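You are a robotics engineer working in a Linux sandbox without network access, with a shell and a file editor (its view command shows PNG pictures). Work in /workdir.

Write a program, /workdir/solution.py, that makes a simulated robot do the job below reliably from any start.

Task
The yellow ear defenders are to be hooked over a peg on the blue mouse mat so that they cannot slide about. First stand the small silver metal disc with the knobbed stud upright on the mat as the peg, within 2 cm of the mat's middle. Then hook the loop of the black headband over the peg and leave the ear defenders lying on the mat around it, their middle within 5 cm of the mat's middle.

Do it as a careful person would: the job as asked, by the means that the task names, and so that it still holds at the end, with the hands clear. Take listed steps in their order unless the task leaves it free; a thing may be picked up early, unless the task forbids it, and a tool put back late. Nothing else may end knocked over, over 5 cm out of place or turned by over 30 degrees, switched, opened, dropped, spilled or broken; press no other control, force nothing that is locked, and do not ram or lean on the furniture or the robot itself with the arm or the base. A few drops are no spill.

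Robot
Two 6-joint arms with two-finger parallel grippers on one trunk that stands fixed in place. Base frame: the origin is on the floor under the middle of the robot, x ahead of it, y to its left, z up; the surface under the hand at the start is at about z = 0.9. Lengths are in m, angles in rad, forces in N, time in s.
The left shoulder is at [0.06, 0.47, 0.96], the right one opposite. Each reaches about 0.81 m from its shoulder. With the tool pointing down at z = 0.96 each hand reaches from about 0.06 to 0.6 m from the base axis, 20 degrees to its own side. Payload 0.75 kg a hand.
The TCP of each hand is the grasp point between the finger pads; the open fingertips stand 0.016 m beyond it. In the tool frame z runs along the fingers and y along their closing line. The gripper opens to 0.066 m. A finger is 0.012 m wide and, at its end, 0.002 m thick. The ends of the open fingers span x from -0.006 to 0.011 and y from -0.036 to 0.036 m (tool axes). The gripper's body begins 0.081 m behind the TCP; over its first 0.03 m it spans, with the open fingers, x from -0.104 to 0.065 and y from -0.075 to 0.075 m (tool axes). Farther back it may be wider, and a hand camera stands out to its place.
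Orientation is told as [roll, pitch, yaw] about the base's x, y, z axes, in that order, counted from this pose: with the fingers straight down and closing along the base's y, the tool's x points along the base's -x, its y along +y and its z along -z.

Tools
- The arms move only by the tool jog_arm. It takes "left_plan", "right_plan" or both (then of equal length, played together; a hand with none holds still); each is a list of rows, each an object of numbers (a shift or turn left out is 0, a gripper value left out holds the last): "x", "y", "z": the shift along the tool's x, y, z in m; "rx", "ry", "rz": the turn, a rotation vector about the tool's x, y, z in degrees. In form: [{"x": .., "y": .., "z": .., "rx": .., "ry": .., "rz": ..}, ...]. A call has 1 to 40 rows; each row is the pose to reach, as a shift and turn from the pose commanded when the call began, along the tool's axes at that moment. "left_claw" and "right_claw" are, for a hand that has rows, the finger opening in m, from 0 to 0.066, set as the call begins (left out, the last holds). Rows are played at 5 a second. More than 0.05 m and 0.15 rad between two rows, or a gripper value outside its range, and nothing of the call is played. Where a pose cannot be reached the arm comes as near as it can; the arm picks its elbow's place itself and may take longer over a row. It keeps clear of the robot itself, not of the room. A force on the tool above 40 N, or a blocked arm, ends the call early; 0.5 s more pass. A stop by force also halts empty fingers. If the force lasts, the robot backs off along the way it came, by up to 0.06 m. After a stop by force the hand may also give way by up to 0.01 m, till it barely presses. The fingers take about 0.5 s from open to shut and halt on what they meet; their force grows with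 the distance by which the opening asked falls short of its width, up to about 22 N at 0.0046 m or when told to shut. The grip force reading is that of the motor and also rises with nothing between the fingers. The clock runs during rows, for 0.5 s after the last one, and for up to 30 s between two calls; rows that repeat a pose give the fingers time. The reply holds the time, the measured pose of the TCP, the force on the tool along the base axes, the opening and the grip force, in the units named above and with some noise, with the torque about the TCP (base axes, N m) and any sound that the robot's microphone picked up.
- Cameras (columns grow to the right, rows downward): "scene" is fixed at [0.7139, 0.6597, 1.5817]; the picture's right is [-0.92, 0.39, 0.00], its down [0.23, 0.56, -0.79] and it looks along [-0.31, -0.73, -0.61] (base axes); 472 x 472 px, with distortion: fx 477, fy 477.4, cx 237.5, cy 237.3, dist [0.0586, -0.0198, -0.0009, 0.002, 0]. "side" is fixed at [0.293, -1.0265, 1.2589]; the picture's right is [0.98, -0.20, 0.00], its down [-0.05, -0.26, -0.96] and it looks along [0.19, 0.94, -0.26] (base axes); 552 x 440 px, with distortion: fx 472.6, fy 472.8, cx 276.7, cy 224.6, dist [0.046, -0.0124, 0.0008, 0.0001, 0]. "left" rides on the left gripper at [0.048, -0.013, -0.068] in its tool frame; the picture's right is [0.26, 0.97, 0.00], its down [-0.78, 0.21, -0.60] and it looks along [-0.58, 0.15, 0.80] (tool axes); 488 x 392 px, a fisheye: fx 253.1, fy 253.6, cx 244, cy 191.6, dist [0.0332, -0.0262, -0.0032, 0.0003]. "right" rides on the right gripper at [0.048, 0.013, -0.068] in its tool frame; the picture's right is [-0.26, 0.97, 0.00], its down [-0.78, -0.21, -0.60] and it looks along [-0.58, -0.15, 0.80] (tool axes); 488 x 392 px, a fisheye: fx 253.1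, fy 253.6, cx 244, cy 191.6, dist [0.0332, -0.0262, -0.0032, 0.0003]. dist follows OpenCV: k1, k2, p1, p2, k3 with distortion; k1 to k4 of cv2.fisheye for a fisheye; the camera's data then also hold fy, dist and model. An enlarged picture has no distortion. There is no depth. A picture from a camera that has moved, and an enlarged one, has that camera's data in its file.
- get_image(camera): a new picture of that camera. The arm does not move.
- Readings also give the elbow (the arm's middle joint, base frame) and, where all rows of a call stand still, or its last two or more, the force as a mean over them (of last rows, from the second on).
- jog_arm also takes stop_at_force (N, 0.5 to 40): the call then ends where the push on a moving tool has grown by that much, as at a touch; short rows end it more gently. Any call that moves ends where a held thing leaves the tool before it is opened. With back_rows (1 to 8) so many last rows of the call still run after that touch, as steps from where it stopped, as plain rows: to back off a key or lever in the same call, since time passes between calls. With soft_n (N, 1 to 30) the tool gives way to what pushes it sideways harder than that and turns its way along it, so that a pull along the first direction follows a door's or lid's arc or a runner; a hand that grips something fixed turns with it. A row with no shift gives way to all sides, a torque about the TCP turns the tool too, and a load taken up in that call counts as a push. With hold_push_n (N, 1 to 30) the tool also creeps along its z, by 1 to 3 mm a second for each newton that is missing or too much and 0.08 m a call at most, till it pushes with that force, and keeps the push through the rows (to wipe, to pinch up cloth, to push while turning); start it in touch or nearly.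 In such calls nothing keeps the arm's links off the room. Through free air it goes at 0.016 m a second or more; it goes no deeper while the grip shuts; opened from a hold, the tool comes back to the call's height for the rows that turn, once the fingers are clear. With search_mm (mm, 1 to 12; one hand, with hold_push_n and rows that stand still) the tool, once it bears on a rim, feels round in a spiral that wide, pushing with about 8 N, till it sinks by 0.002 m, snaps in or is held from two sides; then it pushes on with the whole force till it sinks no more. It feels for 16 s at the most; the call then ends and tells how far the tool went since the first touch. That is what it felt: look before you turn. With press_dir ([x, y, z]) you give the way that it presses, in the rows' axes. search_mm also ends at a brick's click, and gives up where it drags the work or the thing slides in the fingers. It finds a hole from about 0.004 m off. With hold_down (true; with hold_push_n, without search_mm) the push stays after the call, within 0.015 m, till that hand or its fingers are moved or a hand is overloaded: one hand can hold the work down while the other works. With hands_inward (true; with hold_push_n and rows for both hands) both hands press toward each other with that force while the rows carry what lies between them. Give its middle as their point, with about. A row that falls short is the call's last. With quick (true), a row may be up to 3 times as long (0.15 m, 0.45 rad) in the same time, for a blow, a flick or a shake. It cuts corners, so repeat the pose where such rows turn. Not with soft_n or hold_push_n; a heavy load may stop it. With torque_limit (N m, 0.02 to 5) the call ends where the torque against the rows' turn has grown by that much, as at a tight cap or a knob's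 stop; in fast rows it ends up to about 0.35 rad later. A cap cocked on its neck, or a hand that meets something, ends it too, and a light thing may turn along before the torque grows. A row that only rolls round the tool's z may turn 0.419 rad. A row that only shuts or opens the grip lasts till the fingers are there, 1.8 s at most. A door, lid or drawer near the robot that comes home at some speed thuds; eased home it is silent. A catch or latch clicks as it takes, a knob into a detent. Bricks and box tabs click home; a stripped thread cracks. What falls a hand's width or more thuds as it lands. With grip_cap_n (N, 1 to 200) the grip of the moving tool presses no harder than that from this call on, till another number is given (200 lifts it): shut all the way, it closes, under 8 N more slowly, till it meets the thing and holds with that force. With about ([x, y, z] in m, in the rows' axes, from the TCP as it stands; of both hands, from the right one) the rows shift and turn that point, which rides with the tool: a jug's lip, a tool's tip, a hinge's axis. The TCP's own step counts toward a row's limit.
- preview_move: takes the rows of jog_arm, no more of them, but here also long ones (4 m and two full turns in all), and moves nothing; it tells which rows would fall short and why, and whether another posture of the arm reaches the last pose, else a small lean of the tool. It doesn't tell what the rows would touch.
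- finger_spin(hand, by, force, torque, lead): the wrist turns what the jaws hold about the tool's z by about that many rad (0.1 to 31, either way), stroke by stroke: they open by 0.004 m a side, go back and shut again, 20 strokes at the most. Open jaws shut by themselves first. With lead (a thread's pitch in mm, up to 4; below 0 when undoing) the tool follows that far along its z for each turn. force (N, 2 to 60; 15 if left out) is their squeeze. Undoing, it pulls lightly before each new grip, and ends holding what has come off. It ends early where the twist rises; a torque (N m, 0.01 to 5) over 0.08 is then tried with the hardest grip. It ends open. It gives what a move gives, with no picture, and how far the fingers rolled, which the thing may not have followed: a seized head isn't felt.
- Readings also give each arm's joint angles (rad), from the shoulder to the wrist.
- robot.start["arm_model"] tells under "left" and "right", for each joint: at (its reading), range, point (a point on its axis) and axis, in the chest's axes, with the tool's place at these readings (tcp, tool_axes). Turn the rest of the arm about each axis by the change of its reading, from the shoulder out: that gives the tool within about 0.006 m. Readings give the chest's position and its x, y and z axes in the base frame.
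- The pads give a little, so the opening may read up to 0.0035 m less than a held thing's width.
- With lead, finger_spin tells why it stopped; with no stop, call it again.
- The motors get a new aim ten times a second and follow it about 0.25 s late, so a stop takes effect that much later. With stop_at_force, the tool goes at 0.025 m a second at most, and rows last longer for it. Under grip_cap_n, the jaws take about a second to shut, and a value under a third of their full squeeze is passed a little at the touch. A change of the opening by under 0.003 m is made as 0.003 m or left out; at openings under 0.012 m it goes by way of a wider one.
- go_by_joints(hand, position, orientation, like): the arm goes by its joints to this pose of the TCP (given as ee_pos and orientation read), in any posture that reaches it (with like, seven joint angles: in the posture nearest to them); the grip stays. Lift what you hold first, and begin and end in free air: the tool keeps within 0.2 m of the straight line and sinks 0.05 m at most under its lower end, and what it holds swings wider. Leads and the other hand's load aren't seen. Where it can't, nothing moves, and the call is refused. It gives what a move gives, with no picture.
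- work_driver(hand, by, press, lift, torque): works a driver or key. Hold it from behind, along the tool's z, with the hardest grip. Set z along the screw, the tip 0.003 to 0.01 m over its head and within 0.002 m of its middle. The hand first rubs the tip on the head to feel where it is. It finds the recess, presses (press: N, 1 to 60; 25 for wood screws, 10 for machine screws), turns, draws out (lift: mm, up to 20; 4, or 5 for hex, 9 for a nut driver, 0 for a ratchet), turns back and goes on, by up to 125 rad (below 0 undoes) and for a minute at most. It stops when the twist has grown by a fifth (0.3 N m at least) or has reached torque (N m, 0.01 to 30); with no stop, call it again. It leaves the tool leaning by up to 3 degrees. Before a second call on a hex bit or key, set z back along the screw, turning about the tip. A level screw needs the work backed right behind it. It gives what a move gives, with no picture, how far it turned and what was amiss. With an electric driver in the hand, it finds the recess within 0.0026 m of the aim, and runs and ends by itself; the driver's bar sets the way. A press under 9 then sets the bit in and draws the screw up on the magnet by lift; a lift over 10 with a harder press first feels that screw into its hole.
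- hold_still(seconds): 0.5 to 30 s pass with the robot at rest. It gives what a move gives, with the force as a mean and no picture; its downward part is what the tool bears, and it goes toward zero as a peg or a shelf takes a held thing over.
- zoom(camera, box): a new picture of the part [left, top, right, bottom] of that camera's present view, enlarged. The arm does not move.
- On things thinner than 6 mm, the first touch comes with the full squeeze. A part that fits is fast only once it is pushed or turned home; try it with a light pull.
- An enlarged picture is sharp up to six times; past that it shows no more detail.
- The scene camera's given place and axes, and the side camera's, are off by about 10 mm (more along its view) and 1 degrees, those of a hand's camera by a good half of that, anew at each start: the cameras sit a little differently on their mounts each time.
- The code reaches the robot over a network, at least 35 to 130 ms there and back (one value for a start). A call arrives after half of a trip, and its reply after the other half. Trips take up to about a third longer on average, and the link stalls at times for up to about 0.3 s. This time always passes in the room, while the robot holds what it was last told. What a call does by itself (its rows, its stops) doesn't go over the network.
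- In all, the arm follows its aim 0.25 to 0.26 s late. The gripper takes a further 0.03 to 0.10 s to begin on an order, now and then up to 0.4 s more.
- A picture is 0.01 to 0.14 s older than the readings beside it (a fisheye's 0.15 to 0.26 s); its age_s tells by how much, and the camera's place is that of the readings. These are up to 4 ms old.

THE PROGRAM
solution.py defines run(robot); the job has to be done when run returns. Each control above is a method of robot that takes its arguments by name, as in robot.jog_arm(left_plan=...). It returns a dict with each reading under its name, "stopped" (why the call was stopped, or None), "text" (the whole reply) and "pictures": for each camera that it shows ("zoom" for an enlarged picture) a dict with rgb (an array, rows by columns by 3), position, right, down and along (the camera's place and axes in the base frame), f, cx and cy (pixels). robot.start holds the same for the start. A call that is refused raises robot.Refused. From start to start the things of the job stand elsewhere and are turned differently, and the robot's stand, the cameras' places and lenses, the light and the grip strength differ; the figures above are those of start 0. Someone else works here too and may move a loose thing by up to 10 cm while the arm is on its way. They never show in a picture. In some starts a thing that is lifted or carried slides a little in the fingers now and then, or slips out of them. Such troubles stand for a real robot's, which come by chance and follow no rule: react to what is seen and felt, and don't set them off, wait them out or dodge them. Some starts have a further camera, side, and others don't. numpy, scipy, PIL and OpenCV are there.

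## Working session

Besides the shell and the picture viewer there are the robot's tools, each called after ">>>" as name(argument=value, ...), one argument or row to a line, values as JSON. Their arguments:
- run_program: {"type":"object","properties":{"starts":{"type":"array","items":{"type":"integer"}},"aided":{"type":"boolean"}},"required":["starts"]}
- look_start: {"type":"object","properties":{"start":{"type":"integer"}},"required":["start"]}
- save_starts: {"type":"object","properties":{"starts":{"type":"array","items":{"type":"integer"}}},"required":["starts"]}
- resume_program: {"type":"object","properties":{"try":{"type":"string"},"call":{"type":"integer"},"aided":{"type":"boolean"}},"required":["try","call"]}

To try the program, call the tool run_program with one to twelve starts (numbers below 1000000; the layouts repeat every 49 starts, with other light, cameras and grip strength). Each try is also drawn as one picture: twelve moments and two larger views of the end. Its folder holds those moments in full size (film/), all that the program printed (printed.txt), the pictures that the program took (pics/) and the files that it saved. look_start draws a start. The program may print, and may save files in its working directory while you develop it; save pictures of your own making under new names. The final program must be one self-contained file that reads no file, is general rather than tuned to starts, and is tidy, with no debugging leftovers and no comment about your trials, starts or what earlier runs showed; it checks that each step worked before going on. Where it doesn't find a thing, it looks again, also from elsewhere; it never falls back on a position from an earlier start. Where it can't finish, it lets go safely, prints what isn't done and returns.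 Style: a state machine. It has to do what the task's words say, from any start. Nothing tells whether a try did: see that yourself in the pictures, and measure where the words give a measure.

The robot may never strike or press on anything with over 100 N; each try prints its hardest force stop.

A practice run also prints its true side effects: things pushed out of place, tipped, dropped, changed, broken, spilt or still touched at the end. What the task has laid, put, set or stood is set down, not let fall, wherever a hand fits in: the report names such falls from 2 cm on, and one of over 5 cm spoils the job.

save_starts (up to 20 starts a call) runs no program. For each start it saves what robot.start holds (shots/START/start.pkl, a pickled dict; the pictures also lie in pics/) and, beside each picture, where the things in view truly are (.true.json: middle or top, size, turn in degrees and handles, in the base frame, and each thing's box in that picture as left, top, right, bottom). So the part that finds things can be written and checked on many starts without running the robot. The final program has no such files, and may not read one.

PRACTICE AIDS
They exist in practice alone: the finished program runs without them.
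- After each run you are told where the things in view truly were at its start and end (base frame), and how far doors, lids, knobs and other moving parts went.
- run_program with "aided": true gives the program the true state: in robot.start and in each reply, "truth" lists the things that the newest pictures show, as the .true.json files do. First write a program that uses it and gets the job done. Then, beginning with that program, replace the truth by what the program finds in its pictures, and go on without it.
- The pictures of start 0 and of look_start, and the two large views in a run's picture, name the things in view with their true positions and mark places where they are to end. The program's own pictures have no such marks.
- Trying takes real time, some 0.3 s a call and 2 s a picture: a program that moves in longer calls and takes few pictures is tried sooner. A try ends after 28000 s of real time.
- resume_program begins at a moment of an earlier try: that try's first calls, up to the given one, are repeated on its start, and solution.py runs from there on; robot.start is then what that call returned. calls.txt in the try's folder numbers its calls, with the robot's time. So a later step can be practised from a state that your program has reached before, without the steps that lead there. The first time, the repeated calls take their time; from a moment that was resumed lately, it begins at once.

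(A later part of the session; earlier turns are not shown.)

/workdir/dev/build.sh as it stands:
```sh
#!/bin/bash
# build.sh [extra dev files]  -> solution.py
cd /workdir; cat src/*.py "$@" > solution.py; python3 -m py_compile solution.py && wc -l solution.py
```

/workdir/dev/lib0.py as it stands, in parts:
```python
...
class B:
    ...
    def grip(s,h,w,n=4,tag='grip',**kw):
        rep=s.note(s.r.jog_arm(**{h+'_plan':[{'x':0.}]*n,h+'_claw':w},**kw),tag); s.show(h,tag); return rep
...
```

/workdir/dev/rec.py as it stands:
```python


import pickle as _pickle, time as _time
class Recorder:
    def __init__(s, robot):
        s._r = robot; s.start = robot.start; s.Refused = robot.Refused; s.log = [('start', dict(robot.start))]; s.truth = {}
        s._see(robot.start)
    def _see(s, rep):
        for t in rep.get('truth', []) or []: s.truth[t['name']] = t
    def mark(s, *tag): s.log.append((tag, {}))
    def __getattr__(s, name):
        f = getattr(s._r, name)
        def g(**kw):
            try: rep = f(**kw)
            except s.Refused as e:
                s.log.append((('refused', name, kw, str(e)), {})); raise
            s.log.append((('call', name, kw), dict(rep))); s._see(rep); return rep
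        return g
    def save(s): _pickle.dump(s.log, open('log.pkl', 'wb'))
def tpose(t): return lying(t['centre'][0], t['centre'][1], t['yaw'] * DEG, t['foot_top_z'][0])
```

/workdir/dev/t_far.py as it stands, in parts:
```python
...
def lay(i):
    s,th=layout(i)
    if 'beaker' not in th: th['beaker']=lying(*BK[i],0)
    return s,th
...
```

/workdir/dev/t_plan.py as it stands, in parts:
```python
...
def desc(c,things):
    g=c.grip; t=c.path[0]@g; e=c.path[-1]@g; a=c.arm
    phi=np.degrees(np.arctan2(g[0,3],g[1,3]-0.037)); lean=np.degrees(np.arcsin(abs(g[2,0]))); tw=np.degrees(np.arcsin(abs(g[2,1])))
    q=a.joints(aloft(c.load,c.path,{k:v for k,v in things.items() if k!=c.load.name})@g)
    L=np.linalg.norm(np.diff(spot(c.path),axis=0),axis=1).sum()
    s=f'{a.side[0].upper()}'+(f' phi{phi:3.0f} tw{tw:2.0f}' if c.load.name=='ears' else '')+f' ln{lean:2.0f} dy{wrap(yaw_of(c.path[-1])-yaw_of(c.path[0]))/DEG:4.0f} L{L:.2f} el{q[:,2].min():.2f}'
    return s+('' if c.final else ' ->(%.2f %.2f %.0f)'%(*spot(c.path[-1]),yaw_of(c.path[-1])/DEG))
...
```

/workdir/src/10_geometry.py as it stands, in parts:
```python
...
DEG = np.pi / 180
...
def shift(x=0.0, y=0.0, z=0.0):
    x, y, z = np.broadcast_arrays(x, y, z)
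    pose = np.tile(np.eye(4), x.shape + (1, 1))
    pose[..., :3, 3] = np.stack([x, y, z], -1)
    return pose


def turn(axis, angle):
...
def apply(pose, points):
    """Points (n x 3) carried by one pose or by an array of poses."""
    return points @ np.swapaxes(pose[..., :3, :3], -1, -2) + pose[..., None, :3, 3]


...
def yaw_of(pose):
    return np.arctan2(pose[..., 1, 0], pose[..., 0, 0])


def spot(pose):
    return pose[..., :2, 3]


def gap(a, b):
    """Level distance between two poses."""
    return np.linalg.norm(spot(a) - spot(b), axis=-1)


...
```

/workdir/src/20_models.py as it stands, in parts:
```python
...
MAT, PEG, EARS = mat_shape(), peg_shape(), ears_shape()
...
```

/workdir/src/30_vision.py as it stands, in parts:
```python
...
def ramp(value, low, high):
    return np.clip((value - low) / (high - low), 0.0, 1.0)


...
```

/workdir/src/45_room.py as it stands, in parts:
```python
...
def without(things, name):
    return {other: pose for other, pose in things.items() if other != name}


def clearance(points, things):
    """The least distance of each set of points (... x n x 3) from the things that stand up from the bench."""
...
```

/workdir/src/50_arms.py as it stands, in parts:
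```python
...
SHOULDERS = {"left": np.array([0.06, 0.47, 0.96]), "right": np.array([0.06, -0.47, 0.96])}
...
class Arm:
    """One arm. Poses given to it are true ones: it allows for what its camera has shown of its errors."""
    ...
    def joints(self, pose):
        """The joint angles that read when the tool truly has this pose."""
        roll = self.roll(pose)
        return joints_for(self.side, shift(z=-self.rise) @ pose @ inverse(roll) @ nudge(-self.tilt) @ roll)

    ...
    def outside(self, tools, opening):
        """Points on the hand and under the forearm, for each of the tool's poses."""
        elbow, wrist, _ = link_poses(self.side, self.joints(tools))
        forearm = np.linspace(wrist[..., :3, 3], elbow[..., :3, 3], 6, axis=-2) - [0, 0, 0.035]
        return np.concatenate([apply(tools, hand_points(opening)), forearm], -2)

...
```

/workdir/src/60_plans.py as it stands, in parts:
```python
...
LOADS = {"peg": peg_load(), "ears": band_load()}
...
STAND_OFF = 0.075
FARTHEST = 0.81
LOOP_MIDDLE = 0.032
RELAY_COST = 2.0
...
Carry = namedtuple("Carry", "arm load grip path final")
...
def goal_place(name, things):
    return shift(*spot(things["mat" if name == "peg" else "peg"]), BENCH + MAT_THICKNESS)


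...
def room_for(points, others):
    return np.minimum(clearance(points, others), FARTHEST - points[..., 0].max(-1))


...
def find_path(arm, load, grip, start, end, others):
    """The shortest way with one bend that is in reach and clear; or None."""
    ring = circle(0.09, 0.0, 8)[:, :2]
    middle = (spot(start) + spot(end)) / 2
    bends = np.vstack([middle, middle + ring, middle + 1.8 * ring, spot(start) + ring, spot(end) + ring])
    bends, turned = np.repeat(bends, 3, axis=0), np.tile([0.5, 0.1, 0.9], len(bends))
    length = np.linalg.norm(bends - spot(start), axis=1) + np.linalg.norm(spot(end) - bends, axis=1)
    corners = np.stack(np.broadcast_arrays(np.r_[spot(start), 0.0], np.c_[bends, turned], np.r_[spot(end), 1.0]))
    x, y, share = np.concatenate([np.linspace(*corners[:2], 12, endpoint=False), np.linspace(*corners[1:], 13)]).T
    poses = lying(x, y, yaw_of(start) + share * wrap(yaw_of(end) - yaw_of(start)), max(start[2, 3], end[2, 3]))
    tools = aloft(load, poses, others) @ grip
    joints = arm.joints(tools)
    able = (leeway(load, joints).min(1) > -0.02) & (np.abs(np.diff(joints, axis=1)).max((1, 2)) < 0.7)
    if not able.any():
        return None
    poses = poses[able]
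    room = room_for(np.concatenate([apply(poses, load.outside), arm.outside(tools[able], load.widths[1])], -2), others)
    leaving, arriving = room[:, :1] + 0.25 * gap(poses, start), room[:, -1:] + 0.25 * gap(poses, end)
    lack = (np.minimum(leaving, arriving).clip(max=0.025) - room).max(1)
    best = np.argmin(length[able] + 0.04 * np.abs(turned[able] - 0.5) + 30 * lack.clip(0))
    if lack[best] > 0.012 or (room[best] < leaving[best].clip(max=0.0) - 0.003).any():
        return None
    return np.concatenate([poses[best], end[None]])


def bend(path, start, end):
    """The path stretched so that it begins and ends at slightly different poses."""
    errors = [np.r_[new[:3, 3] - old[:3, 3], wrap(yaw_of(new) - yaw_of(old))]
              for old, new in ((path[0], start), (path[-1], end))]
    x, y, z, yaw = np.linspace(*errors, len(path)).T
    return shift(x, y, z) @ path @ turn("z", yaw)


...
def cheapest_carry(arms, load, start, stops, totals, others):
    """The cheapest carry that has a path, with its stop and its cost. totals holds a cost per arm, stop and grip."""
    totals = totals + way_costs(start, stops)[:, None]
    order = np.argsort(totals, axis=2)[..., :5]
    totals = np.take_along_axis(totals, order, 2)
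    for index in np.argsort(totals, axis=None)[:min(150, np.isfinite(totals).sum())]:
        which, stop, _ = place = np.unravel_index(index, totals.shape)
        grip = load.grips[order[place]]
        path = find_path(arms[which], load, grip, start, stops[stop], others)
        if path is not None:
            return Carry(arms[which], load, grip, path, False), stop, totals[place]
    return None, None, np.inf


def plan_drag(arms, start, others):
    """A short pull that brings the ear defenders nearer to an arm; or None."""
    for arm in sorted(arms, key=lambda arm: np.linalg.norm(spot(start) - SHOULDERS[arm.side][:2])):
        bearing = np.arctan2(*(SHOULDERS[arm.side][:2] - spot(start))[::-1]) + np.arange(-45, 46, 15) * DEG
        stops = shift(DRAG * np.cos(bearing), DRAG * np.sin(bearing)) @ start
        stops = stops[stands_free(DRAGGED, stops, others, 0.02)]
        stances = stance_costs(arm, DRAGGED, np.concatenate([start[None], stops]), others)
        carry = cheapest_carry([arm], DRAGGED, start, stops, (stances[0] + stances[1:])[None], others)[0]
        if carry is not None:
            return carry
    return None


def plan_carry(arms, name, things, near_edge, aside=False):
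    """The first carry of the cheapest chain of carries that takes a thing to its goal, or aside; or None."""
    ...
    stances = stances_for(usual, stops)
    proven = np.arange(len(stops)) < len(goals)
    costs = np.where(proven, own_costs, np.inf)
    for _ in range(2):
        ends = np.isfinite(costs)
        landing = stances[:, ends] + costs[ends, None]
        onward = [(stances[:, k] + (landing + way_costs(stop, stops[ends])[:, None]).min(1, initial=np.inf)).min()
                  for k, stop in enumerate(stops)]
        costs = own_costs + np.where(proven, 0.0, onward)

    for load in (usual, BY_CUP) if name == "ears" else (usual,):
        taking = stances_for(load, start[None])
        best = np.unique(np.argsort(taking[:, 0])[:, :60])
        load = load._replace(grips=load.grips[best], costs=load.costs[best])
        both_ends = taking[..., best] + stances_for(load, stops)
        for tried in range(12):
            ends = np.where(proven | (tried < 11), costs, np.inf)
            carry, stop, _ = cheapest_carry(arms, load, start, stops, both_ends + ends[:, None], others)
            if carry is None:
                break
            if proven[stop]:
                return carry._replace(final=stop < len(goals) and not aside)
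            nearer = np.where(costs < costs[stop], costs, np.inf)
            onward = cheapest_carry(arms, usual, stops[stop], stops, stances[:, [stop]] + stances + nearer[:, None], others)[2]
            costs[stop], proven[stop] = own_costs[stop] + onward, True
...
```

```bash
cd /workdir && python3 - <<'E'
p='src/60_plans.py'; s=open(p).read()
s=s.replace('''    room = room_for(np.concatenate([apply(poses, load.outside), arm.outside(tools[able], load.widths[1])], -2), others)
''','''    swept = apply(poses, load.outside)
    room = room_for(np.concatenate([swept, arm.outside(tools[able], load.widths[1])], -2), others)
    room = np.minimum(room, swept[..., 1].min(-1) - others["mat"][1, 3] + PAST_THE_MAT)
''')
s=s.replace('''FARTHEST = 0.81
''','''# Other equipment stands at the back of the bench and to the right of the mat.
FARTHEST, PAST_THE_MAT = 0.81, 0.16
''')
open(p,'w').write(s)
E
cat > dev/t_plan3.py <<'E'
from t_far import *
rng=np.random.default_rng(int(sys.argv[2])); rep=int(sys.argv[3])
for i in eval(sys.argv[1]):
  for k in range(rep):
    s,th=lay(i); arms=[Arm(None,s,h) for h in SHOULDERS]
    edge=min(th['peg'][0,3]-0.025,apply(th['mat'],MAT[0].points)[:,0].min(),apply(th['ears'],LOADS['ears'].feet)[:,0].min())
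    for a in arms: a.tilt=rng.normal(0,0.04,3)
    for name in ('peg','ears')[:2*(k>0)]:
        for _ in range(100):
            an=rng.uniform(0,7); r=rng.uniform(0.06,0.1); p=shift(r*np.cos(an),r*np.sin(an))@th[name]@turn('z',rng.normal(0,0.1)); P=apply(p,LOADS[name].outside)
            if clearance(P*[1,1,0]+[0,0,.91],without(th,name))>-0.005 and P[:,0].max()<0.84 and P[:,0].min()>edge-0.03: th[name]=p; break
    out='%2d'%i; t0=time.time(); n=0
    for name in('peg','ears'):
      out+=' || %.2f %.2f %4.0f'%(*spot(th[name]),yaw_of(th[name])/DEG)
      for _ in range(5):
        c=plan_carry(arms,name,th,edge); n+=1
        if c is None: out+=' | FAIL'; break
        d=desc(c,th).split(); out+=' | '+{0.062:'CUP ',0.04:'DRAG '}.get(c.load.opening,'')+d[0]+' '+[w for w in d if w[:2]=='el'][0]+(' phi%.0f'%np.degrees(np.arctan2(c.grip[0,3],c.grip[1,3]-0.037)) if name=='ears' else ''); th[name]=c.path[-1]
        if c.final: break
      else: out+=' LOOP'
      if name=='peg': th['peg']=goal_place('peg',th)
    print(out,'%.1fs'%((time.time()-t0)/n),flush=True)
E
cd dev; export OMP_NUM_THREADS=1; (timeout 570 python3 t_plan3.py "range(20)" 0 3 > /tmp/a.txt &  timeout 570 python3 t_plan3.py "range(20,40)" 0 3 > /tmp/b.txt; wait); cat /tmp/a.txt /tmp/b.txt
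```

```text
 0 || 0.30 -0.03  -17 | R el1.08 || 0.60 0.15  127 | L el1.17 phi19 | R el0.98 phi3 3.3s
 0 || 0.36 -0.04  -24 | R el1.07 || 0.63 0.24  125 | L el1.13 phi17 | R el1.03 phi3 3.1s
 0 || 0.38 0.02  -16 | R el0.88 || 0.60 0.08  126 | L el1.04 phi20 | R el1.02 phi-3 3.0s
 1 || 0.33 -0.17   81 | R el1.18 || 0.40 0.04  179 | R el1.11 phi-3 1.9s
 1 || 0.40 -0.18   92 | R el1.24 || 0.48 0.10 -179 | R el0.91 phi23 2.0s
 1 || 0.38 -0.22   77 | R el1.20 || 0.36 -0.01  178 | R el0.99 phi-3 2.2s
 2 || 0.33 -0.16   63 | R el1.09 || 0.31 0.11   61 | R el0.81 phi-1 2.7s
 2 || 0.38 -0.23   64 | R el1.08 || 0.37 0.05   55 | R el0.61 phi-1 2.3s
 2 || 0.43 -0.15   61 | R el1.07 || 0.37 0.13   67 | R el0.60 phi-25 2.2s
 3 || 0.26 0.20 -140 | L el1.03 || 0.48 0.33   93 | L el0.95 phi23 2.2s
 3 || 0.24 0.15 -143 | L el0.99 || 0.57 0.34   94 | L el0.89 phi19 2.5s
 3 || 0.33 0.24 -140 | L el1.01 || 0.46 0.42   89 | L el0.83 phi-1 2.5s
 4 || 0.31 -0.04  -57 | R el1.24 || 0.36 0.20   15 | L el1.33 phi3 | R el0.64 phi-17 3.0s
 4 || 0.38 -0.08  -68 | R el1.37 || 0.43 0.21   21 | L el1.26 phi-3 | R el0.98 phi-17 3.2s
 4 || 0.38 -0.01  -64 | R el1.13 || 0.44 0.19    6 | L el1.08 phi-22 | R el0.62 phi-17 3.3s
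 5 || 0.36 0.02  169 | R el0.89 || 0.65 0.26    6 | L el1.08 phi-62 | R el0.99 phi-60 4.4s
 5 || 0.36 -0.07  173 | R el0.98 || 0.56 0.29    9 | L el1.05 phi-42 | R el0.60 phi17 4.3s
 5 || 0.43 0.07  166 | R el0.89 || 0.60 0.19   10 | L el1.35 phi-22 | R el0.64 phi17 4.5s
 6 || 0.30 0.08   43 | R el1.08 || 0.50 0.17  126 | L el1.15 phi-3 | R el1.09 phi3 3.2s
 6 || 0.34 0.13   38 | R el0.94 || 0.58 0.15  114 | L el1.07 phi-3 | R el1.01 phi3 4.2s
 6 || 0.35 0.04   39 | R el1.03 || 0.51 0.26  135 | L el1.23 phi-3 | R el1.05 phi3 4.2s
 7 || 0.41 -0.10   42 | R el1.27 || 0.42 0.16  177 | R el0.68 phi-14 1.8s
 7 || 0.34 -0.02   40 | R el1.04 || 0.48 0.11  178 | R el0.86 phi-1 2.1s
 7 || 0.50 -0.10   39 | R el0.94 || 0.47 0.08  170 | R el0.99 phi-1 2.2s
 8 || 0.46 0.13 -132 | L el0.89 | R el0.99 || 0.68 0.28  -16 | L el1.03 phi-60 | L el1.17 phi3 | R el1.00 phi-41 1.5s
 8 || 0.52 0.20 -128 | L el1.08 | R el0.85 || 0.76 0.23  -18 | DRAG L el0.90 phi-57 | L el1.08 phi-21 | R el1.08 phi-41 1.1s
 8 || 0.52 0.18 -129 | L el1.05 | R el0.83 || 0.60 0.32  -17 | L el1.47 phi-60 | L el1.17 phi3 | R el1.05 phi-41 0.9s
 9 || 0.29 -0.13  103 | R el1.06 || 0.46 0.20  -25 | L el0.95 phi22 | R el1.00 phi-19 2.6s
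 9 || 0.32 -0.04  100 | R el1.07 || 0.40 0.17  -27 | L el1.25 phi42 | R el0.88 phi-19 2.7s
 9 || 0.31 -0.21  105 | R el1.12 || 0.43 0.14  -35 | L el1.13 phi3 | R el1.05 phi-19 2.6s
10 || 0.26 -0.31   26 | R el1.17 || 0.46 0.06 -101 | R el0.75 phi41 1.7s
10 || 0.33 -0.35   34 | R el1.09 || 0.45 0.12 -100 | CUP L el1.32 phi156 | R el1.11 phi19 2.1s
10 || 0.26 -0.22   27 | R el1.23 || 0.48 0.00  -96 | R el0.94 phi41 1.6s
11 || 0.34 -0.08  172 | R el0.97 || 0.52 0.12  -90 | CUP L el1.14 phi-156 | R el0.92 phi40 2.0s
11 || 0.42 -0.12  167 | R el0.97 || 0.62 0.13  -94 | CUP L el0.88 phi158 | R el0.92 phi40 2.2s
11 || 0.38 -0.05 -179 | R el1.01 || 0.55 0.03  -85 | CUP L el0.88 phi-158 | R el0.99 phi40 2.1s
12 || 0.43 0.12 -173 | R el0.92 || 0.48 0.29  164 | L el1.24 phi17 | R el0.63 phi3 2.4s
12 || 0.43 0.03  178 | R el1.02 || 0.46 0.22  172 | L el1.13 phi19 | R el0.65 phi3 1.8s
12 || 0.42 0.20 -162 | FAIL || 0.41 0.24  155 | L el1.18 phi17 | R el0.76 phi3 1.9s
13 || 0.51 -0.04  114 | R el1.11 || 0.71 0.06  158 | DRAG L el0.77 phi77 | R el0.81 phi0 1.2s
13 || 0.60 -0.06  116 | R el0.78 || 0.72 0.15  156 | L el0.68 phi22 | R el1.11 phi-3 1.1s
13 || 0.58 -0.00  121 | FAIL || 0.64 0.09  156 | L el0.78 phi45 | R el1.10 phi3 1.0s
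14 || 0.30 0.08 -132 | R el0.98 || 0.57 0.30  -22 | L el0.66 phi18 1.9s
14 || 0.36 0.13 -134 | L el1.01 || 0.65 0.35  -27 | L el1.17 phi-40 1.8s
14 || 0.37 0.12 -130 | L el1.04 || 0.65 0.26  -32 | L el1.09 phi-40 1.6s
15 || 0.28 -0.17  138 | R el1.18 || 0.43 0.00  165 | R el0.97 phi-3 2.2s
15 || 0.35 -0.11  128 | R el1.15 || 0.41 0.07  161 | R el0.95 phi-3 2.4s
15 || 0.32 -0.11  148 | FAIL || 0.36 -0.07  156 | R el1.08 phi-3 2.5s
16 || 0.27 -0.23   11 | R el1.46 || 0.35 0.09   19 | R el0.71 phi-41 2.7s
16 || 0.30 -0.17    8 | R el1.45 || 0.29 0.05   12 | R el1.03 phi-60 2.5s
16 || 0.26 -0.32   19 | R el1.43 || 0.30 0.02   16 | R el0.98 phi-40 2.3s
17 || 0.39 0.06  -41 | R el0.91 || 0.63 0.18  -85 | CUP L el1.12 phi-158 | R el0.72 phi-3 1.8s
17 || 0.46 0.06  -42 | R el1.02 || 0.65 0.10  -83 | CUP L el0.96 phi-159 | R el0.90 phi-3 2.0s
17 || 0.41 -0.01  -42 | R el0.97 || 0.67 0.11  -81 | CUP L el0.93 phi-159 | R el0.79 phi-3 2.6s
18 || 0.28 -0.14  -32 | R el1.70 || 0.48 0.02 -140 | R el1.07 phi20 3.1s
18 || 0.32 -0.19  -27 | R el1.69 || 0.54 -0.03 -140 | R el0.99 phi21 2.9s
18 || 0.37 -0.17  -25 | R el1.53 || 0.55 0.02 -138 | R el0.81 phi21 3.5s
19 || 0.27 -0.17  -88 | R el1.08 || 0.47 0.18  103 | L el1.31 phi17 | R el0.72 phi1 3.6s
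19 || 0.33 -0.15  -84 | R el0.83 || 0.55 0.20  106 | L el1.15 phi-3 | R el0.68 phi1 3.8s
19 || 0.30 -0.11  -94 | R el1.03 || 0.56 0.16  104 | L el1.11 phi-3 | R el0.64 phi1 4.0s
20 || 0.43 0.01   25 | R el1.10 || 0.37 0.24   10 | L el1.36 phi-22 | R el1.12 phi-19 3.4s
20 || 0.49 -0.01   18 | R el0.91 || 0.33 0.31    9 | L el1.42 phi-22 | R el1.13 phi-19 3.3s
20 || 0.50 0.06   26 | R el0.88 || 0.38 0.17    9 | L el1.55 phi3 | R el1.15 phi-19 3.0s
21 || 0.31 -0.04   38 | R el1.00 || 0.46 0.19   98 | L el1.06 phi-3 | R el0.63 phi3 2.4s
21 || 0.38 -0.04   49 | R el1.06 || 0.54 0.24  100 | L el1.15 phi-3 | R el0.94 phi3 2.7s
21 || 0.36 -0.08   34 | R el1.02 || 0.40 0.21  108 | R el0.71 phi-6 2.5s
22 || 0.29 -0.12 -150 | R el1.29 || 0.50 0.05  122 | R el1.09 phi-3 3.2s
22 || 0.37 -0.06 -145 | R el1.30 || 0.55 -0.02  123 | R el1.15 phi-3 2.8s
22 || 0.33 -0.21 -140 | R el1.26 || 0.60 0.06  120 | R el0.84 phi14 3.0s
23 || 0.32 0.14   47 | R el0.91 || 0.45 0.19 -178 | R el0.85 phi-17 2.6s
23 || 0.31 0.23   43 | L el1.17 | R el1.07 || 0.49 0.24 -177 | L el1.07 phi19 | R el1.00 phi3 3.2s
23 || 0.36 0.20   49 | L el1.09 | R el1.16 || 0.54 0.21  180 | L el1.02 phi38 | R el1.05 phi3 3.0s
24 || 0.26 -0.26  -23 | R el1.18 || 0.33 0.09   20 | L el1.09 phi-3 | R el0.82 phi3 2.3s
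24 || 0.30 -0.31  -24 | R el1.22 || 0.43 0.06   20 | R el0.78 phi-41 2.2s
24 || 0.25 -0.36  -24 | R el1.19 || 0.38 0.01    9 | R el1.10 phi-60 2.2s
25 || 0.29 -0.02  -26 | R el0.95 || 0.38 0.14 -119 | R el0.84 phi21 2.1s
25 || 0.36 0.03  -26 | R el0.93 || 0.34 0.19 -116 | R el0.87 phi22 2.1s
25 || 0.35 0.03  -13 | R el1.02 || 0.45 0.15 -122 | R el0.82 phi22 1.9s
26 || 0.35 -0.18  -83 | R el1.04 || 0.34 0.09   -5 | L el1.42 phi-17 | R el1.11 phi-38 4.5s
26 || 0.30 -0.24  -76 | R el1.09 || 0.42 0.13  -23 | L el1.03 phi-40 | R el1.09 phi38 3.0s
26 || 0.40 -0.24  -82 | R el1.09 || 0.40 0.08  -10 | L el1.09 phi-23 | R el0.62 phi-19 4.1s
27 || 0.35 -0.01   64 | R el1.17 || 0.49 0.21 -131 | L el0.98 phi58 | R el0.96 phi-1 2.4s
27 || 0.41 -0.04   56 | R el0.87 || 0.58 0.16 -125 | CUP L el1.06 phi156 | R el1.03 phi-1 3.0s
27 || 0.41 0.03   58 | R el1.06 || 0.41 0.19 -127 | R el0.65 phi22 1.9s
28 || 0.42 -0.10   18 | R el0.98 || 0.55 0.10  128 | L el1.09 phi40 | R el0.76 phi6 2.7s
28 || 0.50 -0.16    6 | R el0.88 || 0.46 0.11  128 | R el0.81 phi-14 1.0s
28 || 0.49 -0.10   16 | R el0.97 || 0.50 0.15  130 | L el1.25 phi17 | R el0.85 phi-41 3.4s
29 || 0.38 -0.12    0 | R el1.06 || 0.52 0.21   57 | L el1.13 phi-3 | R el0.67 phi-19 1.6s
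29 || 0.47 -0.11   -2 | R el0.97 || 0.51 0.13   64 | L el1.20 phi-3 | R el0.80 phi-0 1.5s
29 || 0.41 -0.21   -9 | R el1.07 || 0.45 0.20   55 | L el1.12 phi-3 | R el0.72 phi-19 1.5s
30 || 0.29 -0.12   56 | R el1.11 || 0.41 0.27  -61 | L el0.90 phi22 | R el0.95 phi-1 2.3s
30 || 0.36 -0.11   50 | R el0.99 || 0.34 0.30  -67 | L el0.80 phi41 2.4s
30 || 0.32 -0.04   58 | R el1.00 || 0.34 0.28  -62 | L el1.09 phi24 | R el0.99 phi0 2.3s
31 || 0.32 -0.07  150 | R el1.08 || 0.55 0.18  -67 | L el0.76 phi-20 | R el1.14 phi40 2.2s
31 || 0.38 -0.14  150 | R el0.92 || 0.49 0.23  -84 | L el0.85 phi84 | R el1.02 phi40 2.1s
31 || 0.38 -0.01  148 | R el0.85 || 0.52 0.10  -69 | L el1.05 phi-40 | R el0.94 phi38 2.2s
32 || 0.30 -0.20  113 | R el1.11 || 0.55 0.13   78 | L el1.07 phi-3 | R el0.62 phi1 2.0s
32 || 0.34 -0.12  119 | R el1.03 || 0.55 0.06   84 | R el0.63 phi-1 1.9s
32 || 0.36 -0.17  112 | R el1.04 || 0.61 0.08   73 | L el1.07 phi17 | R el0.70 phi20 2.2s
33 || 0.32 -0.20  -65 | R el1.05 || 0.38 0.04 -157 | R el0.94 phi19 1.6s
33 || 0.33 -0.29  -66 | R el1.16 || 0.35 -0.04 -163 | R el1.06 phi19 1.9s
33 || 0.39 -0.16  -67 | R el1.17 || 0.46 0.09 -162 | R el0.96 phi0 1.6s
34 || 0.48 0.07  -54 | R el0.85 || 0.62 0.19  -93 | CUP L el1.12 phi158 | R el0.82 phi21 0.5s
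34 || 0.56 0.09  -52 | FAIL || 0.53 0.20  -86 | L el0.88 phi-40 | L el0.99 phi4 | R el0.66 phi17 0.8s
34 || 0.50 0.15  -55 | L el1.00 | R el0.91 || 0.63 0.28  -83 | CUP L el1.28 phi158 | R el0.95 phi21 0.7s
35 || 0.49 0.06  -58 | R el0.80 || 0.65 0.19 -113 | CUP L el1.05 phi158 | R el0.86 phi24 0.5s
35 || 0.48 0.14  -56 | L el0.92 | R el0.88 || 0.72 0.17 -108 | CUP L el1.04 phi159 | R el0.87 phi24 0.6s
35 || 0.56 0.10  -56 | L el0.86 | R el0.86 || 0.70 0.15 -115 | CUP L el1.09 phi159 | R el1.00 phi1 0.5s
36 || 0.27 -0.03 -133 | R el1.08 || 0.47 0.30  -14 | L el1.23 phi42 | R el0.60 phi-0 4.5s
36 || 0.34 -0.08 -133 | R el1.15 || 0.54 0.34  -18 | L el1.09 phi21 | R el0.59 phi1 4.9s
36 || 0.36 -0.03 -138 | R el1.07 || 0.47 0.21  -10 | L el1.23 phi22 | R el0.60 phi-0 4.2s
37 || 0.31 0.00   88 | R el0.97 || 0.54 0.19  -63 | L el0.85 phi-38 | R el0.95 phi40 2.6s
37 || 0.36 0.08   90 | R el0.86 || 0.48 0.20  -59 | L el1.05 phi-38 | R el0.83 phi40 2.7s
37 || 0.37 0.01   74 | R el0.94 || 0.57 0.12  -54 | L el0.93 phi-40 | R el0.90 phi40 3.1s
38 || 0.46 0.06   85 | R el0.85 || 0.63 0.20   96 | L el0.98 phi-1 | R el0.63 phi1 0.9s
38 || 0.50 0.15   86 | L el1.02 | R el1.03 || 0.68 0.23   93 | L el0.97 phi19 | R el0.61 phi-0 1.0s
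38 || 0.52 0.09   81 | L el0.80 | R el0.97 || 0.63 0.28  100 | L el0.93 phi-1 | R el0.63 phi-0 1.0s
39 || 0.45 0.01 -121 | R el1.01 || 0.48 0.17  -44 | L el0.98 phi1 | R el0.91 phi-40 2.3s
39 || 0.36 0.00 -119 | R el1.13 || 0.45 0.25  -42 | L el1.00 phi62 | R el1.05 phi-19 2.9s
39 || 0.39 -0.02 -118 | R el1.17 || 0.49 0.25  -55 | CUP L el1.11 phi-156 | R el1.25 phi-1 2.9s
```

```bash
cd /workdir && python3 - <<'E'
p='src/60_plans.py'; s=open(p).read()
s=s.replace('''    """The shortest way with one bend that is in reach and clear; or None."""''','''    """The best way with one bend that is in reach and clear, and what it costs beyond a straight one."""''')
s=s.replace('''    if not able.any():
        return None
''','''    if not able.any():
        return None, np.inf
''')
old=s[s.index("    best = np.argmin(length[able]"):s.index("def bend(")]
s=s.replace(old,'''    clear = (lack < 0.012) & (room > leaving.clip(max=0.0) - 0.003).all(1)
    costs = (length[able] - gap(start, end) + 0.04 * np.abs(turned[able] - 0.5) + 30 * lack.clip(0)
             + 2 * ramp(-joints[able, :, 2].min(1), -0.82, -0.58) ** 2 + np.where(clear, 0.0, np.inf))
    return np.concatenate([poses[costs.argmin()], end[None]]), costs.min()


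''')
old=s[s.index("    for index in np.argsort(totals, axis=None)[:min(150"):s.index("def plan_drag(")]
s=s.replace(old,'''    best = None, None, np.inf
    for index in np.argsort(totals, axis=None)[:120]:
        which, stop, _ = place = np.unravel_index(index, totals.shape)
        if totals[place] + 0.2 >= best[2]:
            break
        grip = load.grips[order[place]]
        path, cost = find_path(arms[which], load, grip, start, stops[stop], others)
        if totals[place] + cost < best[2]:
            best = Carry(arms[which], load, grip, path, False), stop, totals[place] + cost
    return best


''')
s=s.replace("costs = own_costs + np.where(proven, 0.0, onward)","costs = own_costs + np.where(proven, 0.0, np.add(onward, 0.3))")
s=s.replace("for tried in range(12):","for tried in range(8):").replace("(tried < 11)","(tried < 7)")
open(p,'w').write(s)
E
cd dev; export OMP_NUM_THREADS=1; (timeout 570 python3 t_plan3.py "range(20)" 0 2 > /tmp/a.txt &  timeout 570 python3 t_plan3.py "range(20,40)" 0 2 > /tmp/b.txt; wait); cat /tmp/a.txt /tmp/b.txt
```

```text
 0 || 0.30 -0.03  -17 | R el1.08 || 0.60 0.15  127 | L el1.17 phi19 | R el0.98 phi3 3.4s
 0 || 0.36 -0.04  -24 | R el1.07 || 0.63 0.24  125 | L el1.13 phi17 | R el1.03 phi3 3.6s
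 1 || 0.33 -0.17   81 | R el1.17 || 0.40 0.04  179 | R el1.08 phi-3 2.3s
 1 || 0.34 -0.25   80 | R el1.18 || 0.43 -0.03 -179 | R el1.10 phi-3 2.5s
 2 || 0.33 -0.16   63 | R el1.04 || 0.31 0.11   61 | R el1.23 phi-41 3.1s
 2 || 0.41 -0.11   65 | R el0.86 || 0.30 0.20   65 | R el0.88 phi-22 3.1s
 3 || 0.26 0.20 -140 | L el1.09 || 0.48 0.33   93 | L el1.00 phi19 2.6s
 3 || 0.28 0.30 -136 | L el0.99 || 0.54 0.39   97 | L el1.02 phi0 2.7s
 4 || 0.31 -0.04  -57 | R el1.26 || 0.36 0.20   15 | L el1.18 phi3 | R el0.91 phi1 3.0s
 4 || 0.34 -0.13  -54 | R el1.27 || 0.39 0.11   25 | L el1.30 phi-3 | R el0.93 phi1 2.9s
 5 || 0.36 0.02  169 | R el0.84 || 0.65 0.26    6 | L el1.12 phi-62 | R el1.11 phi-41 3.5s
 5 || 0.42 0.04  173 | R el0.86 || 0.63 0.20    3 | L el1.14 phi-19 | R el1.10 phi-60 3.4s
 6 || 0.30 0.08   43 | R el1.05 || 0.50 0.17  126 | L el1.16 phi-3 | R el1.06 phi3 3.1s
 6 || 0.29 0.17   39 | R el0.79 || 0.54 0.22  127 | L el1.25 phi-3 | R el1.04 phi3 3.3s
 7 || 0.41 -0.10   42 | R el1.11 || 0.42 0.16  177 | R el0.90 phi0 1.7s
 7 || 0.45 -0.03   44 | R el1.08 || 0.47 0.13  172 | R el0.81 phi-18 1.3s
 8 || 0.46 0.13 -132 | L el0.83 | R el1.00 || 0.68 0.28  -16 | L el0.97 phi-60 | L el1.13 phi3 | R el1.01 phi-41 1.0s
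 8 || 0.51 0.07 -133 | L el0.88 | R el0.86 || 0.77 0.26  -16 | DRAG L el0.93 phi-71 | L el0.85 phi-20 | R el1.05 phi-41 1.1s
 9 || 0.29 -0.13  103 | R el1.08 || 0.46 0.20  -25 | L el1.06 phi22 | R el1.02 phi-19 2.9s
 9 || 0.33 -0.05   97 | R el1.14 || 0.40 0.14  -17 | L el1.07 phi22 | R el1.07 phi-19 2.9s
10 || 0.26 -0.31   26 | R el1.24 || 0.46 0.06 -101 | R el0.85 phi41 1.7s
10 || 0.28 -0.23   17 | R el1.16 || 0.52 0.09 -104 | L el0.77 phi-60 | R el1.13 phi19 2.2s
11 || 0.34 -0.08  172 | R el1.04 || 0.52 0.12  -90 | CUP L el1.09 phi-156 | R el0.92 phi20 1.9s
11 || 0.42 -0.04  172 | R el1.04 || 0.46 0.10  -86 | CUP L el1.40 phi-156 | R el0.92 phi20 1.7s
12 || 0.43 0.12 -173 | R el0.89 || 0.48 0.29  164 | L el1.26 phi17 | R el0.82 phi3 2.2s
12 || 0.51 0.16  169 | L el0.99 | R el1.06 || 0.55 0.30  174 | L el1.12 phi19 | R el0.89 phi3 2.2s
13 || 0.51 -0.04  114 | R el0.97 || 0.71 0.06  158 | DRAG L el0.74 phi77 | R el0.82 phi-18 1.0s
13 || 0.56 -0.09  127 | R el1.02 || 0.63 0.08  152 | L el0.99 phi41 | R el1.15 phi-3 1.1s
14 || 0.30 0.08 -132 | L el1.02 || 0.57 0.30  -22 | L el0.94 phi-38 2.2s
14 || 0.36 0.13 -138 | L el0.83 || 0.49 0.28  -18 | L el0.93 phi3 1.6s
15 || 0.28 -0.17  138 | R el1.10 || 0.43 0.00  165 | R el0.87 phi-3 1.6s
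15 || 0.36 -0.23  126 | R el1.22 || 0.45 0.07  165 | R el1.02 phi-3 1.8s
16 || 0.27 -0.23   11 | R el1.43 || 0.35 0.09   19 | L el1.49 phi-3 | R el1.19 phi-22 2.1s
16 || 0.28 -0.15   13 | R el1.41 || 0.30 0.04   23 | R el0.89 phi-40 1.9s
17 || 0.39 0.06  -41 | R el0.88 || 0.63 0.18  -85 | CUP L el1.15 phi-158 | R el1.01 phi-1 1.6s
17 || 0.42 -0.03  -50 | R el1.02 || 0.62 0.27  -90 | CUP L el0.92 phi156 | R el0.82 phi-3 1.8s
18 || 0.28 -0.14  -32 | R el1.72 || 0.48 0.02 -140 | R el0.98 phi38 2.4s
18 || 0.26 -0.22  -36 | R el1.74 || 0.42 0.07 -142 | R el0.84 phi19 2.2s
19 || 0.27 -0.17  -88 | R el1.14 || 0.47 0.18  103 | L el1.28 phi-3 | R el0.79 phi3 3.0s
19 || 0.28 -0.26  -94 | R el1.06 || 0.39 0.20  102 | R el0.72 phi-6 2.6s
20 || 0.43 0.01   25 | R el1.10 || 0.37 0.24   10 | L el1.36 phi-22 | R el1.12 phi-19 3.7s
20 || 0.49 -0.01   18 | R el0.91 || 0.33 0.31    9 | L el1.42 phi-22 | R el1.13 phi-19 3.9s
21 || 0.31 -0.04   38 | R el1.02 || 0.46 0.19   98 | L el1.18 phi-3 | R el0.89 phi3 2.6s
21 || 0.33 -0.11   40 | R el0.98 || 0.37 0.17  102 | R el0.85 phi-5 2.9s
22 || 0.29 -0.12 -150 | R el1.27 || 0.50 0.05  122 | R el1.06 phi-3 3.7s
22 || 0.28 -0.02 -146 | R el1.23 || 0.46 0.10  124 | R el1.00 phi-3 2.9s
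23 || 0.32 0.14   47 | R el0.87 || 0.45 0.19 -178 | R el0.82 phi-17 2.5s
23 || 0.36 0.07   48 | R el1.07 || 0.50 0.13  176 | R el0.91 phi1 2.5s
24 || 0.26 -0.26  -23 | R el1.16 || 0.33 0.09   20 | L el1.34 phi-3 | R el0.93 phi-17 2.2s
24 || 0.35 -0.26  -31 | R el1.21 || 0.33 0.18   26 | L el1.27 phi-3 | R el0.90 phi1 2.9s
25 || 0.29 -0.02  -26 | R el0.91 || 0.38 0.14 -119 | R el0.94 phi41 2.0s
25 || 0.35 -0.00  -18 | R el0.96 || 0.45 0.17 -112 | L el0.99 phi-58 | R el1.04 phi20 2.1s
26 || 0.35 -0.18  -83 | R el1.07 || 0.34 0.09   -5 | L el1.31 phi-17 | R el1.13 phi-38 3.1s
26 || 0.41 -0.15  -76 | R el1.05 || 0.40 0.05  -16 | L el1.02 phi-23 | R el1.11 phi-38 3.3s
27 || 0.35 -0.01   64 | R el0.88 || 0.49 0.21 -131 | L el1.07 phi60 | R el1.02 phi-1 1.8s
27 || 0.43 -0.02   55 | R el0.87 || 0.55 0.25 -125 | L el0.92 phi60 | R el1.01 phi-1 1.9s
28 || 0.42 -0.10   18 | R el0.78 || 0.55 0.10  128 | L el0.94 phi38 | R el0.83 phi6 0.9s
28 || 0.49 -0.06   15 | R el0.96 || 0.57 0.04  129 | R el0.73 phi-17 0.7s
29 || 0.38 -0.12    0 | R el1.11 || 0.52 0.21   57 | L el1.17 phi-3 | R el0.84 phi-19 1.5s
29 || 0.38 -0.19    8 | R el0.94 || 0.44 0.21   54 | L el1.15 phi-3 | R el0.85 phi-0 1.4s
30 || 0.29 -0.12   56 | R el1.13 || 0.41 0.27  -61 | L el0.93 phi22 | R el0.91 phi0 2.1s
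30 || 0.28 -0.22   53 | R el0.95 || 0.48 0.24  -63 | L el1.08 phi-18 | R el1.09 phi-60 1.8s
31 || 0.32 -0.07  150 | R el1.14 || 0.55 0.18  -67 | CUP L el1.14 phi-156 | R el1.05 phi19 2.1s
31 || 0.37 -0.02  150 | R el1.14 || 0.60 0.10  -68 | L el0.81 phi-41 | R el1.07 phi38 2.3s
32 || 0.30 -0.20  113 | R el0.99 || 0.55 0.13   78 | L el1.39 phi-3 | R el0.81 phi-1 2.5s
32 || 0.31 -0.27  112 | R el0.96 || 0.50 0.09   79 | R el0.82 phi-22 1.5s
33 || 0.32 -0.20  -65 | R el1.10 || 0.38 0.04 -157 | R el0.99 phi19 1.6s
33 || 0.35 -0.28  -58 | R el1.15 || 0.45 0.09 -162 | R el0.89 phi19 1.5s
34 || 0.48 0.07  -54 | R el1.00 || 0.62 0.19  -93 | CUP L el1.13 phi158 | R el0.98 phi21 0.5s
34 || 0.48 0.15  -55 | L el0.84 | R el0.91 || 0.64 0.10  -91 | CUP L el0.91 phi-158 | R el0.94 phi21 0.6s
35 || 0.49 0.06  -58 | R el0.79 || 0.65 0.19 -113 | CUP L el1.14 phi158 | R el0.86 phi24 0.4s
35 || 0.56 0.06  -46 | L el0.85 | R el0.86 || 0.72 0.15 -105 | CUP L el1.12 phi160 | R el1.00 phi1 0.4s
36 || 0.27 -0.03 -133 | R el1.17 || 0.47 0.30  -14 | L el1.16 phi42 | R el0.78 phi1 4.0s
36 || 0.29 -0.09 -128 | R el1.05 || 0.41 0.26  -10 | L el1.48 phi42 | R el0.79 phi-1 4.2s
37 || 0.31 0.00   88 | R el1.00 || 0.54 0.19  -63 | L el1.13 phi-40 | R el0.98 phi40 2.1s
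37 || 0.40 0.01   84 | R el0.94 || 0.57 0.14  -58 | L el0.84 phi-40 | R el0.92 phi40 2.2s
38 || 0.46 0.06   85 | R el0.90 || 0.63 0.20   96 | L el0.96 phi-1 | R el0.79 phi-4 0.8s
38 || 0.49 -0.03   90 | R el1.09 || 0.71 0.25   94 | L el0.99 phi-1 | R el0.82 phi1 1.0s
39 || 0.45 0.01 -121 | R el0.80 || 0.48 0.17  -44 | L el1.10 phi1 | R el0.89 phi-38 1.9s
39 || 0.43 -0.06 -113 | R el1.20 || 0.49 0.08  -32 | L el0.93 phi1 | R el1.01 phi-19 2.1s
```

```bash
cd /workdir && dev/build.sh dev/rec.py dev/log.py
```

```text
1559 solution.py
```

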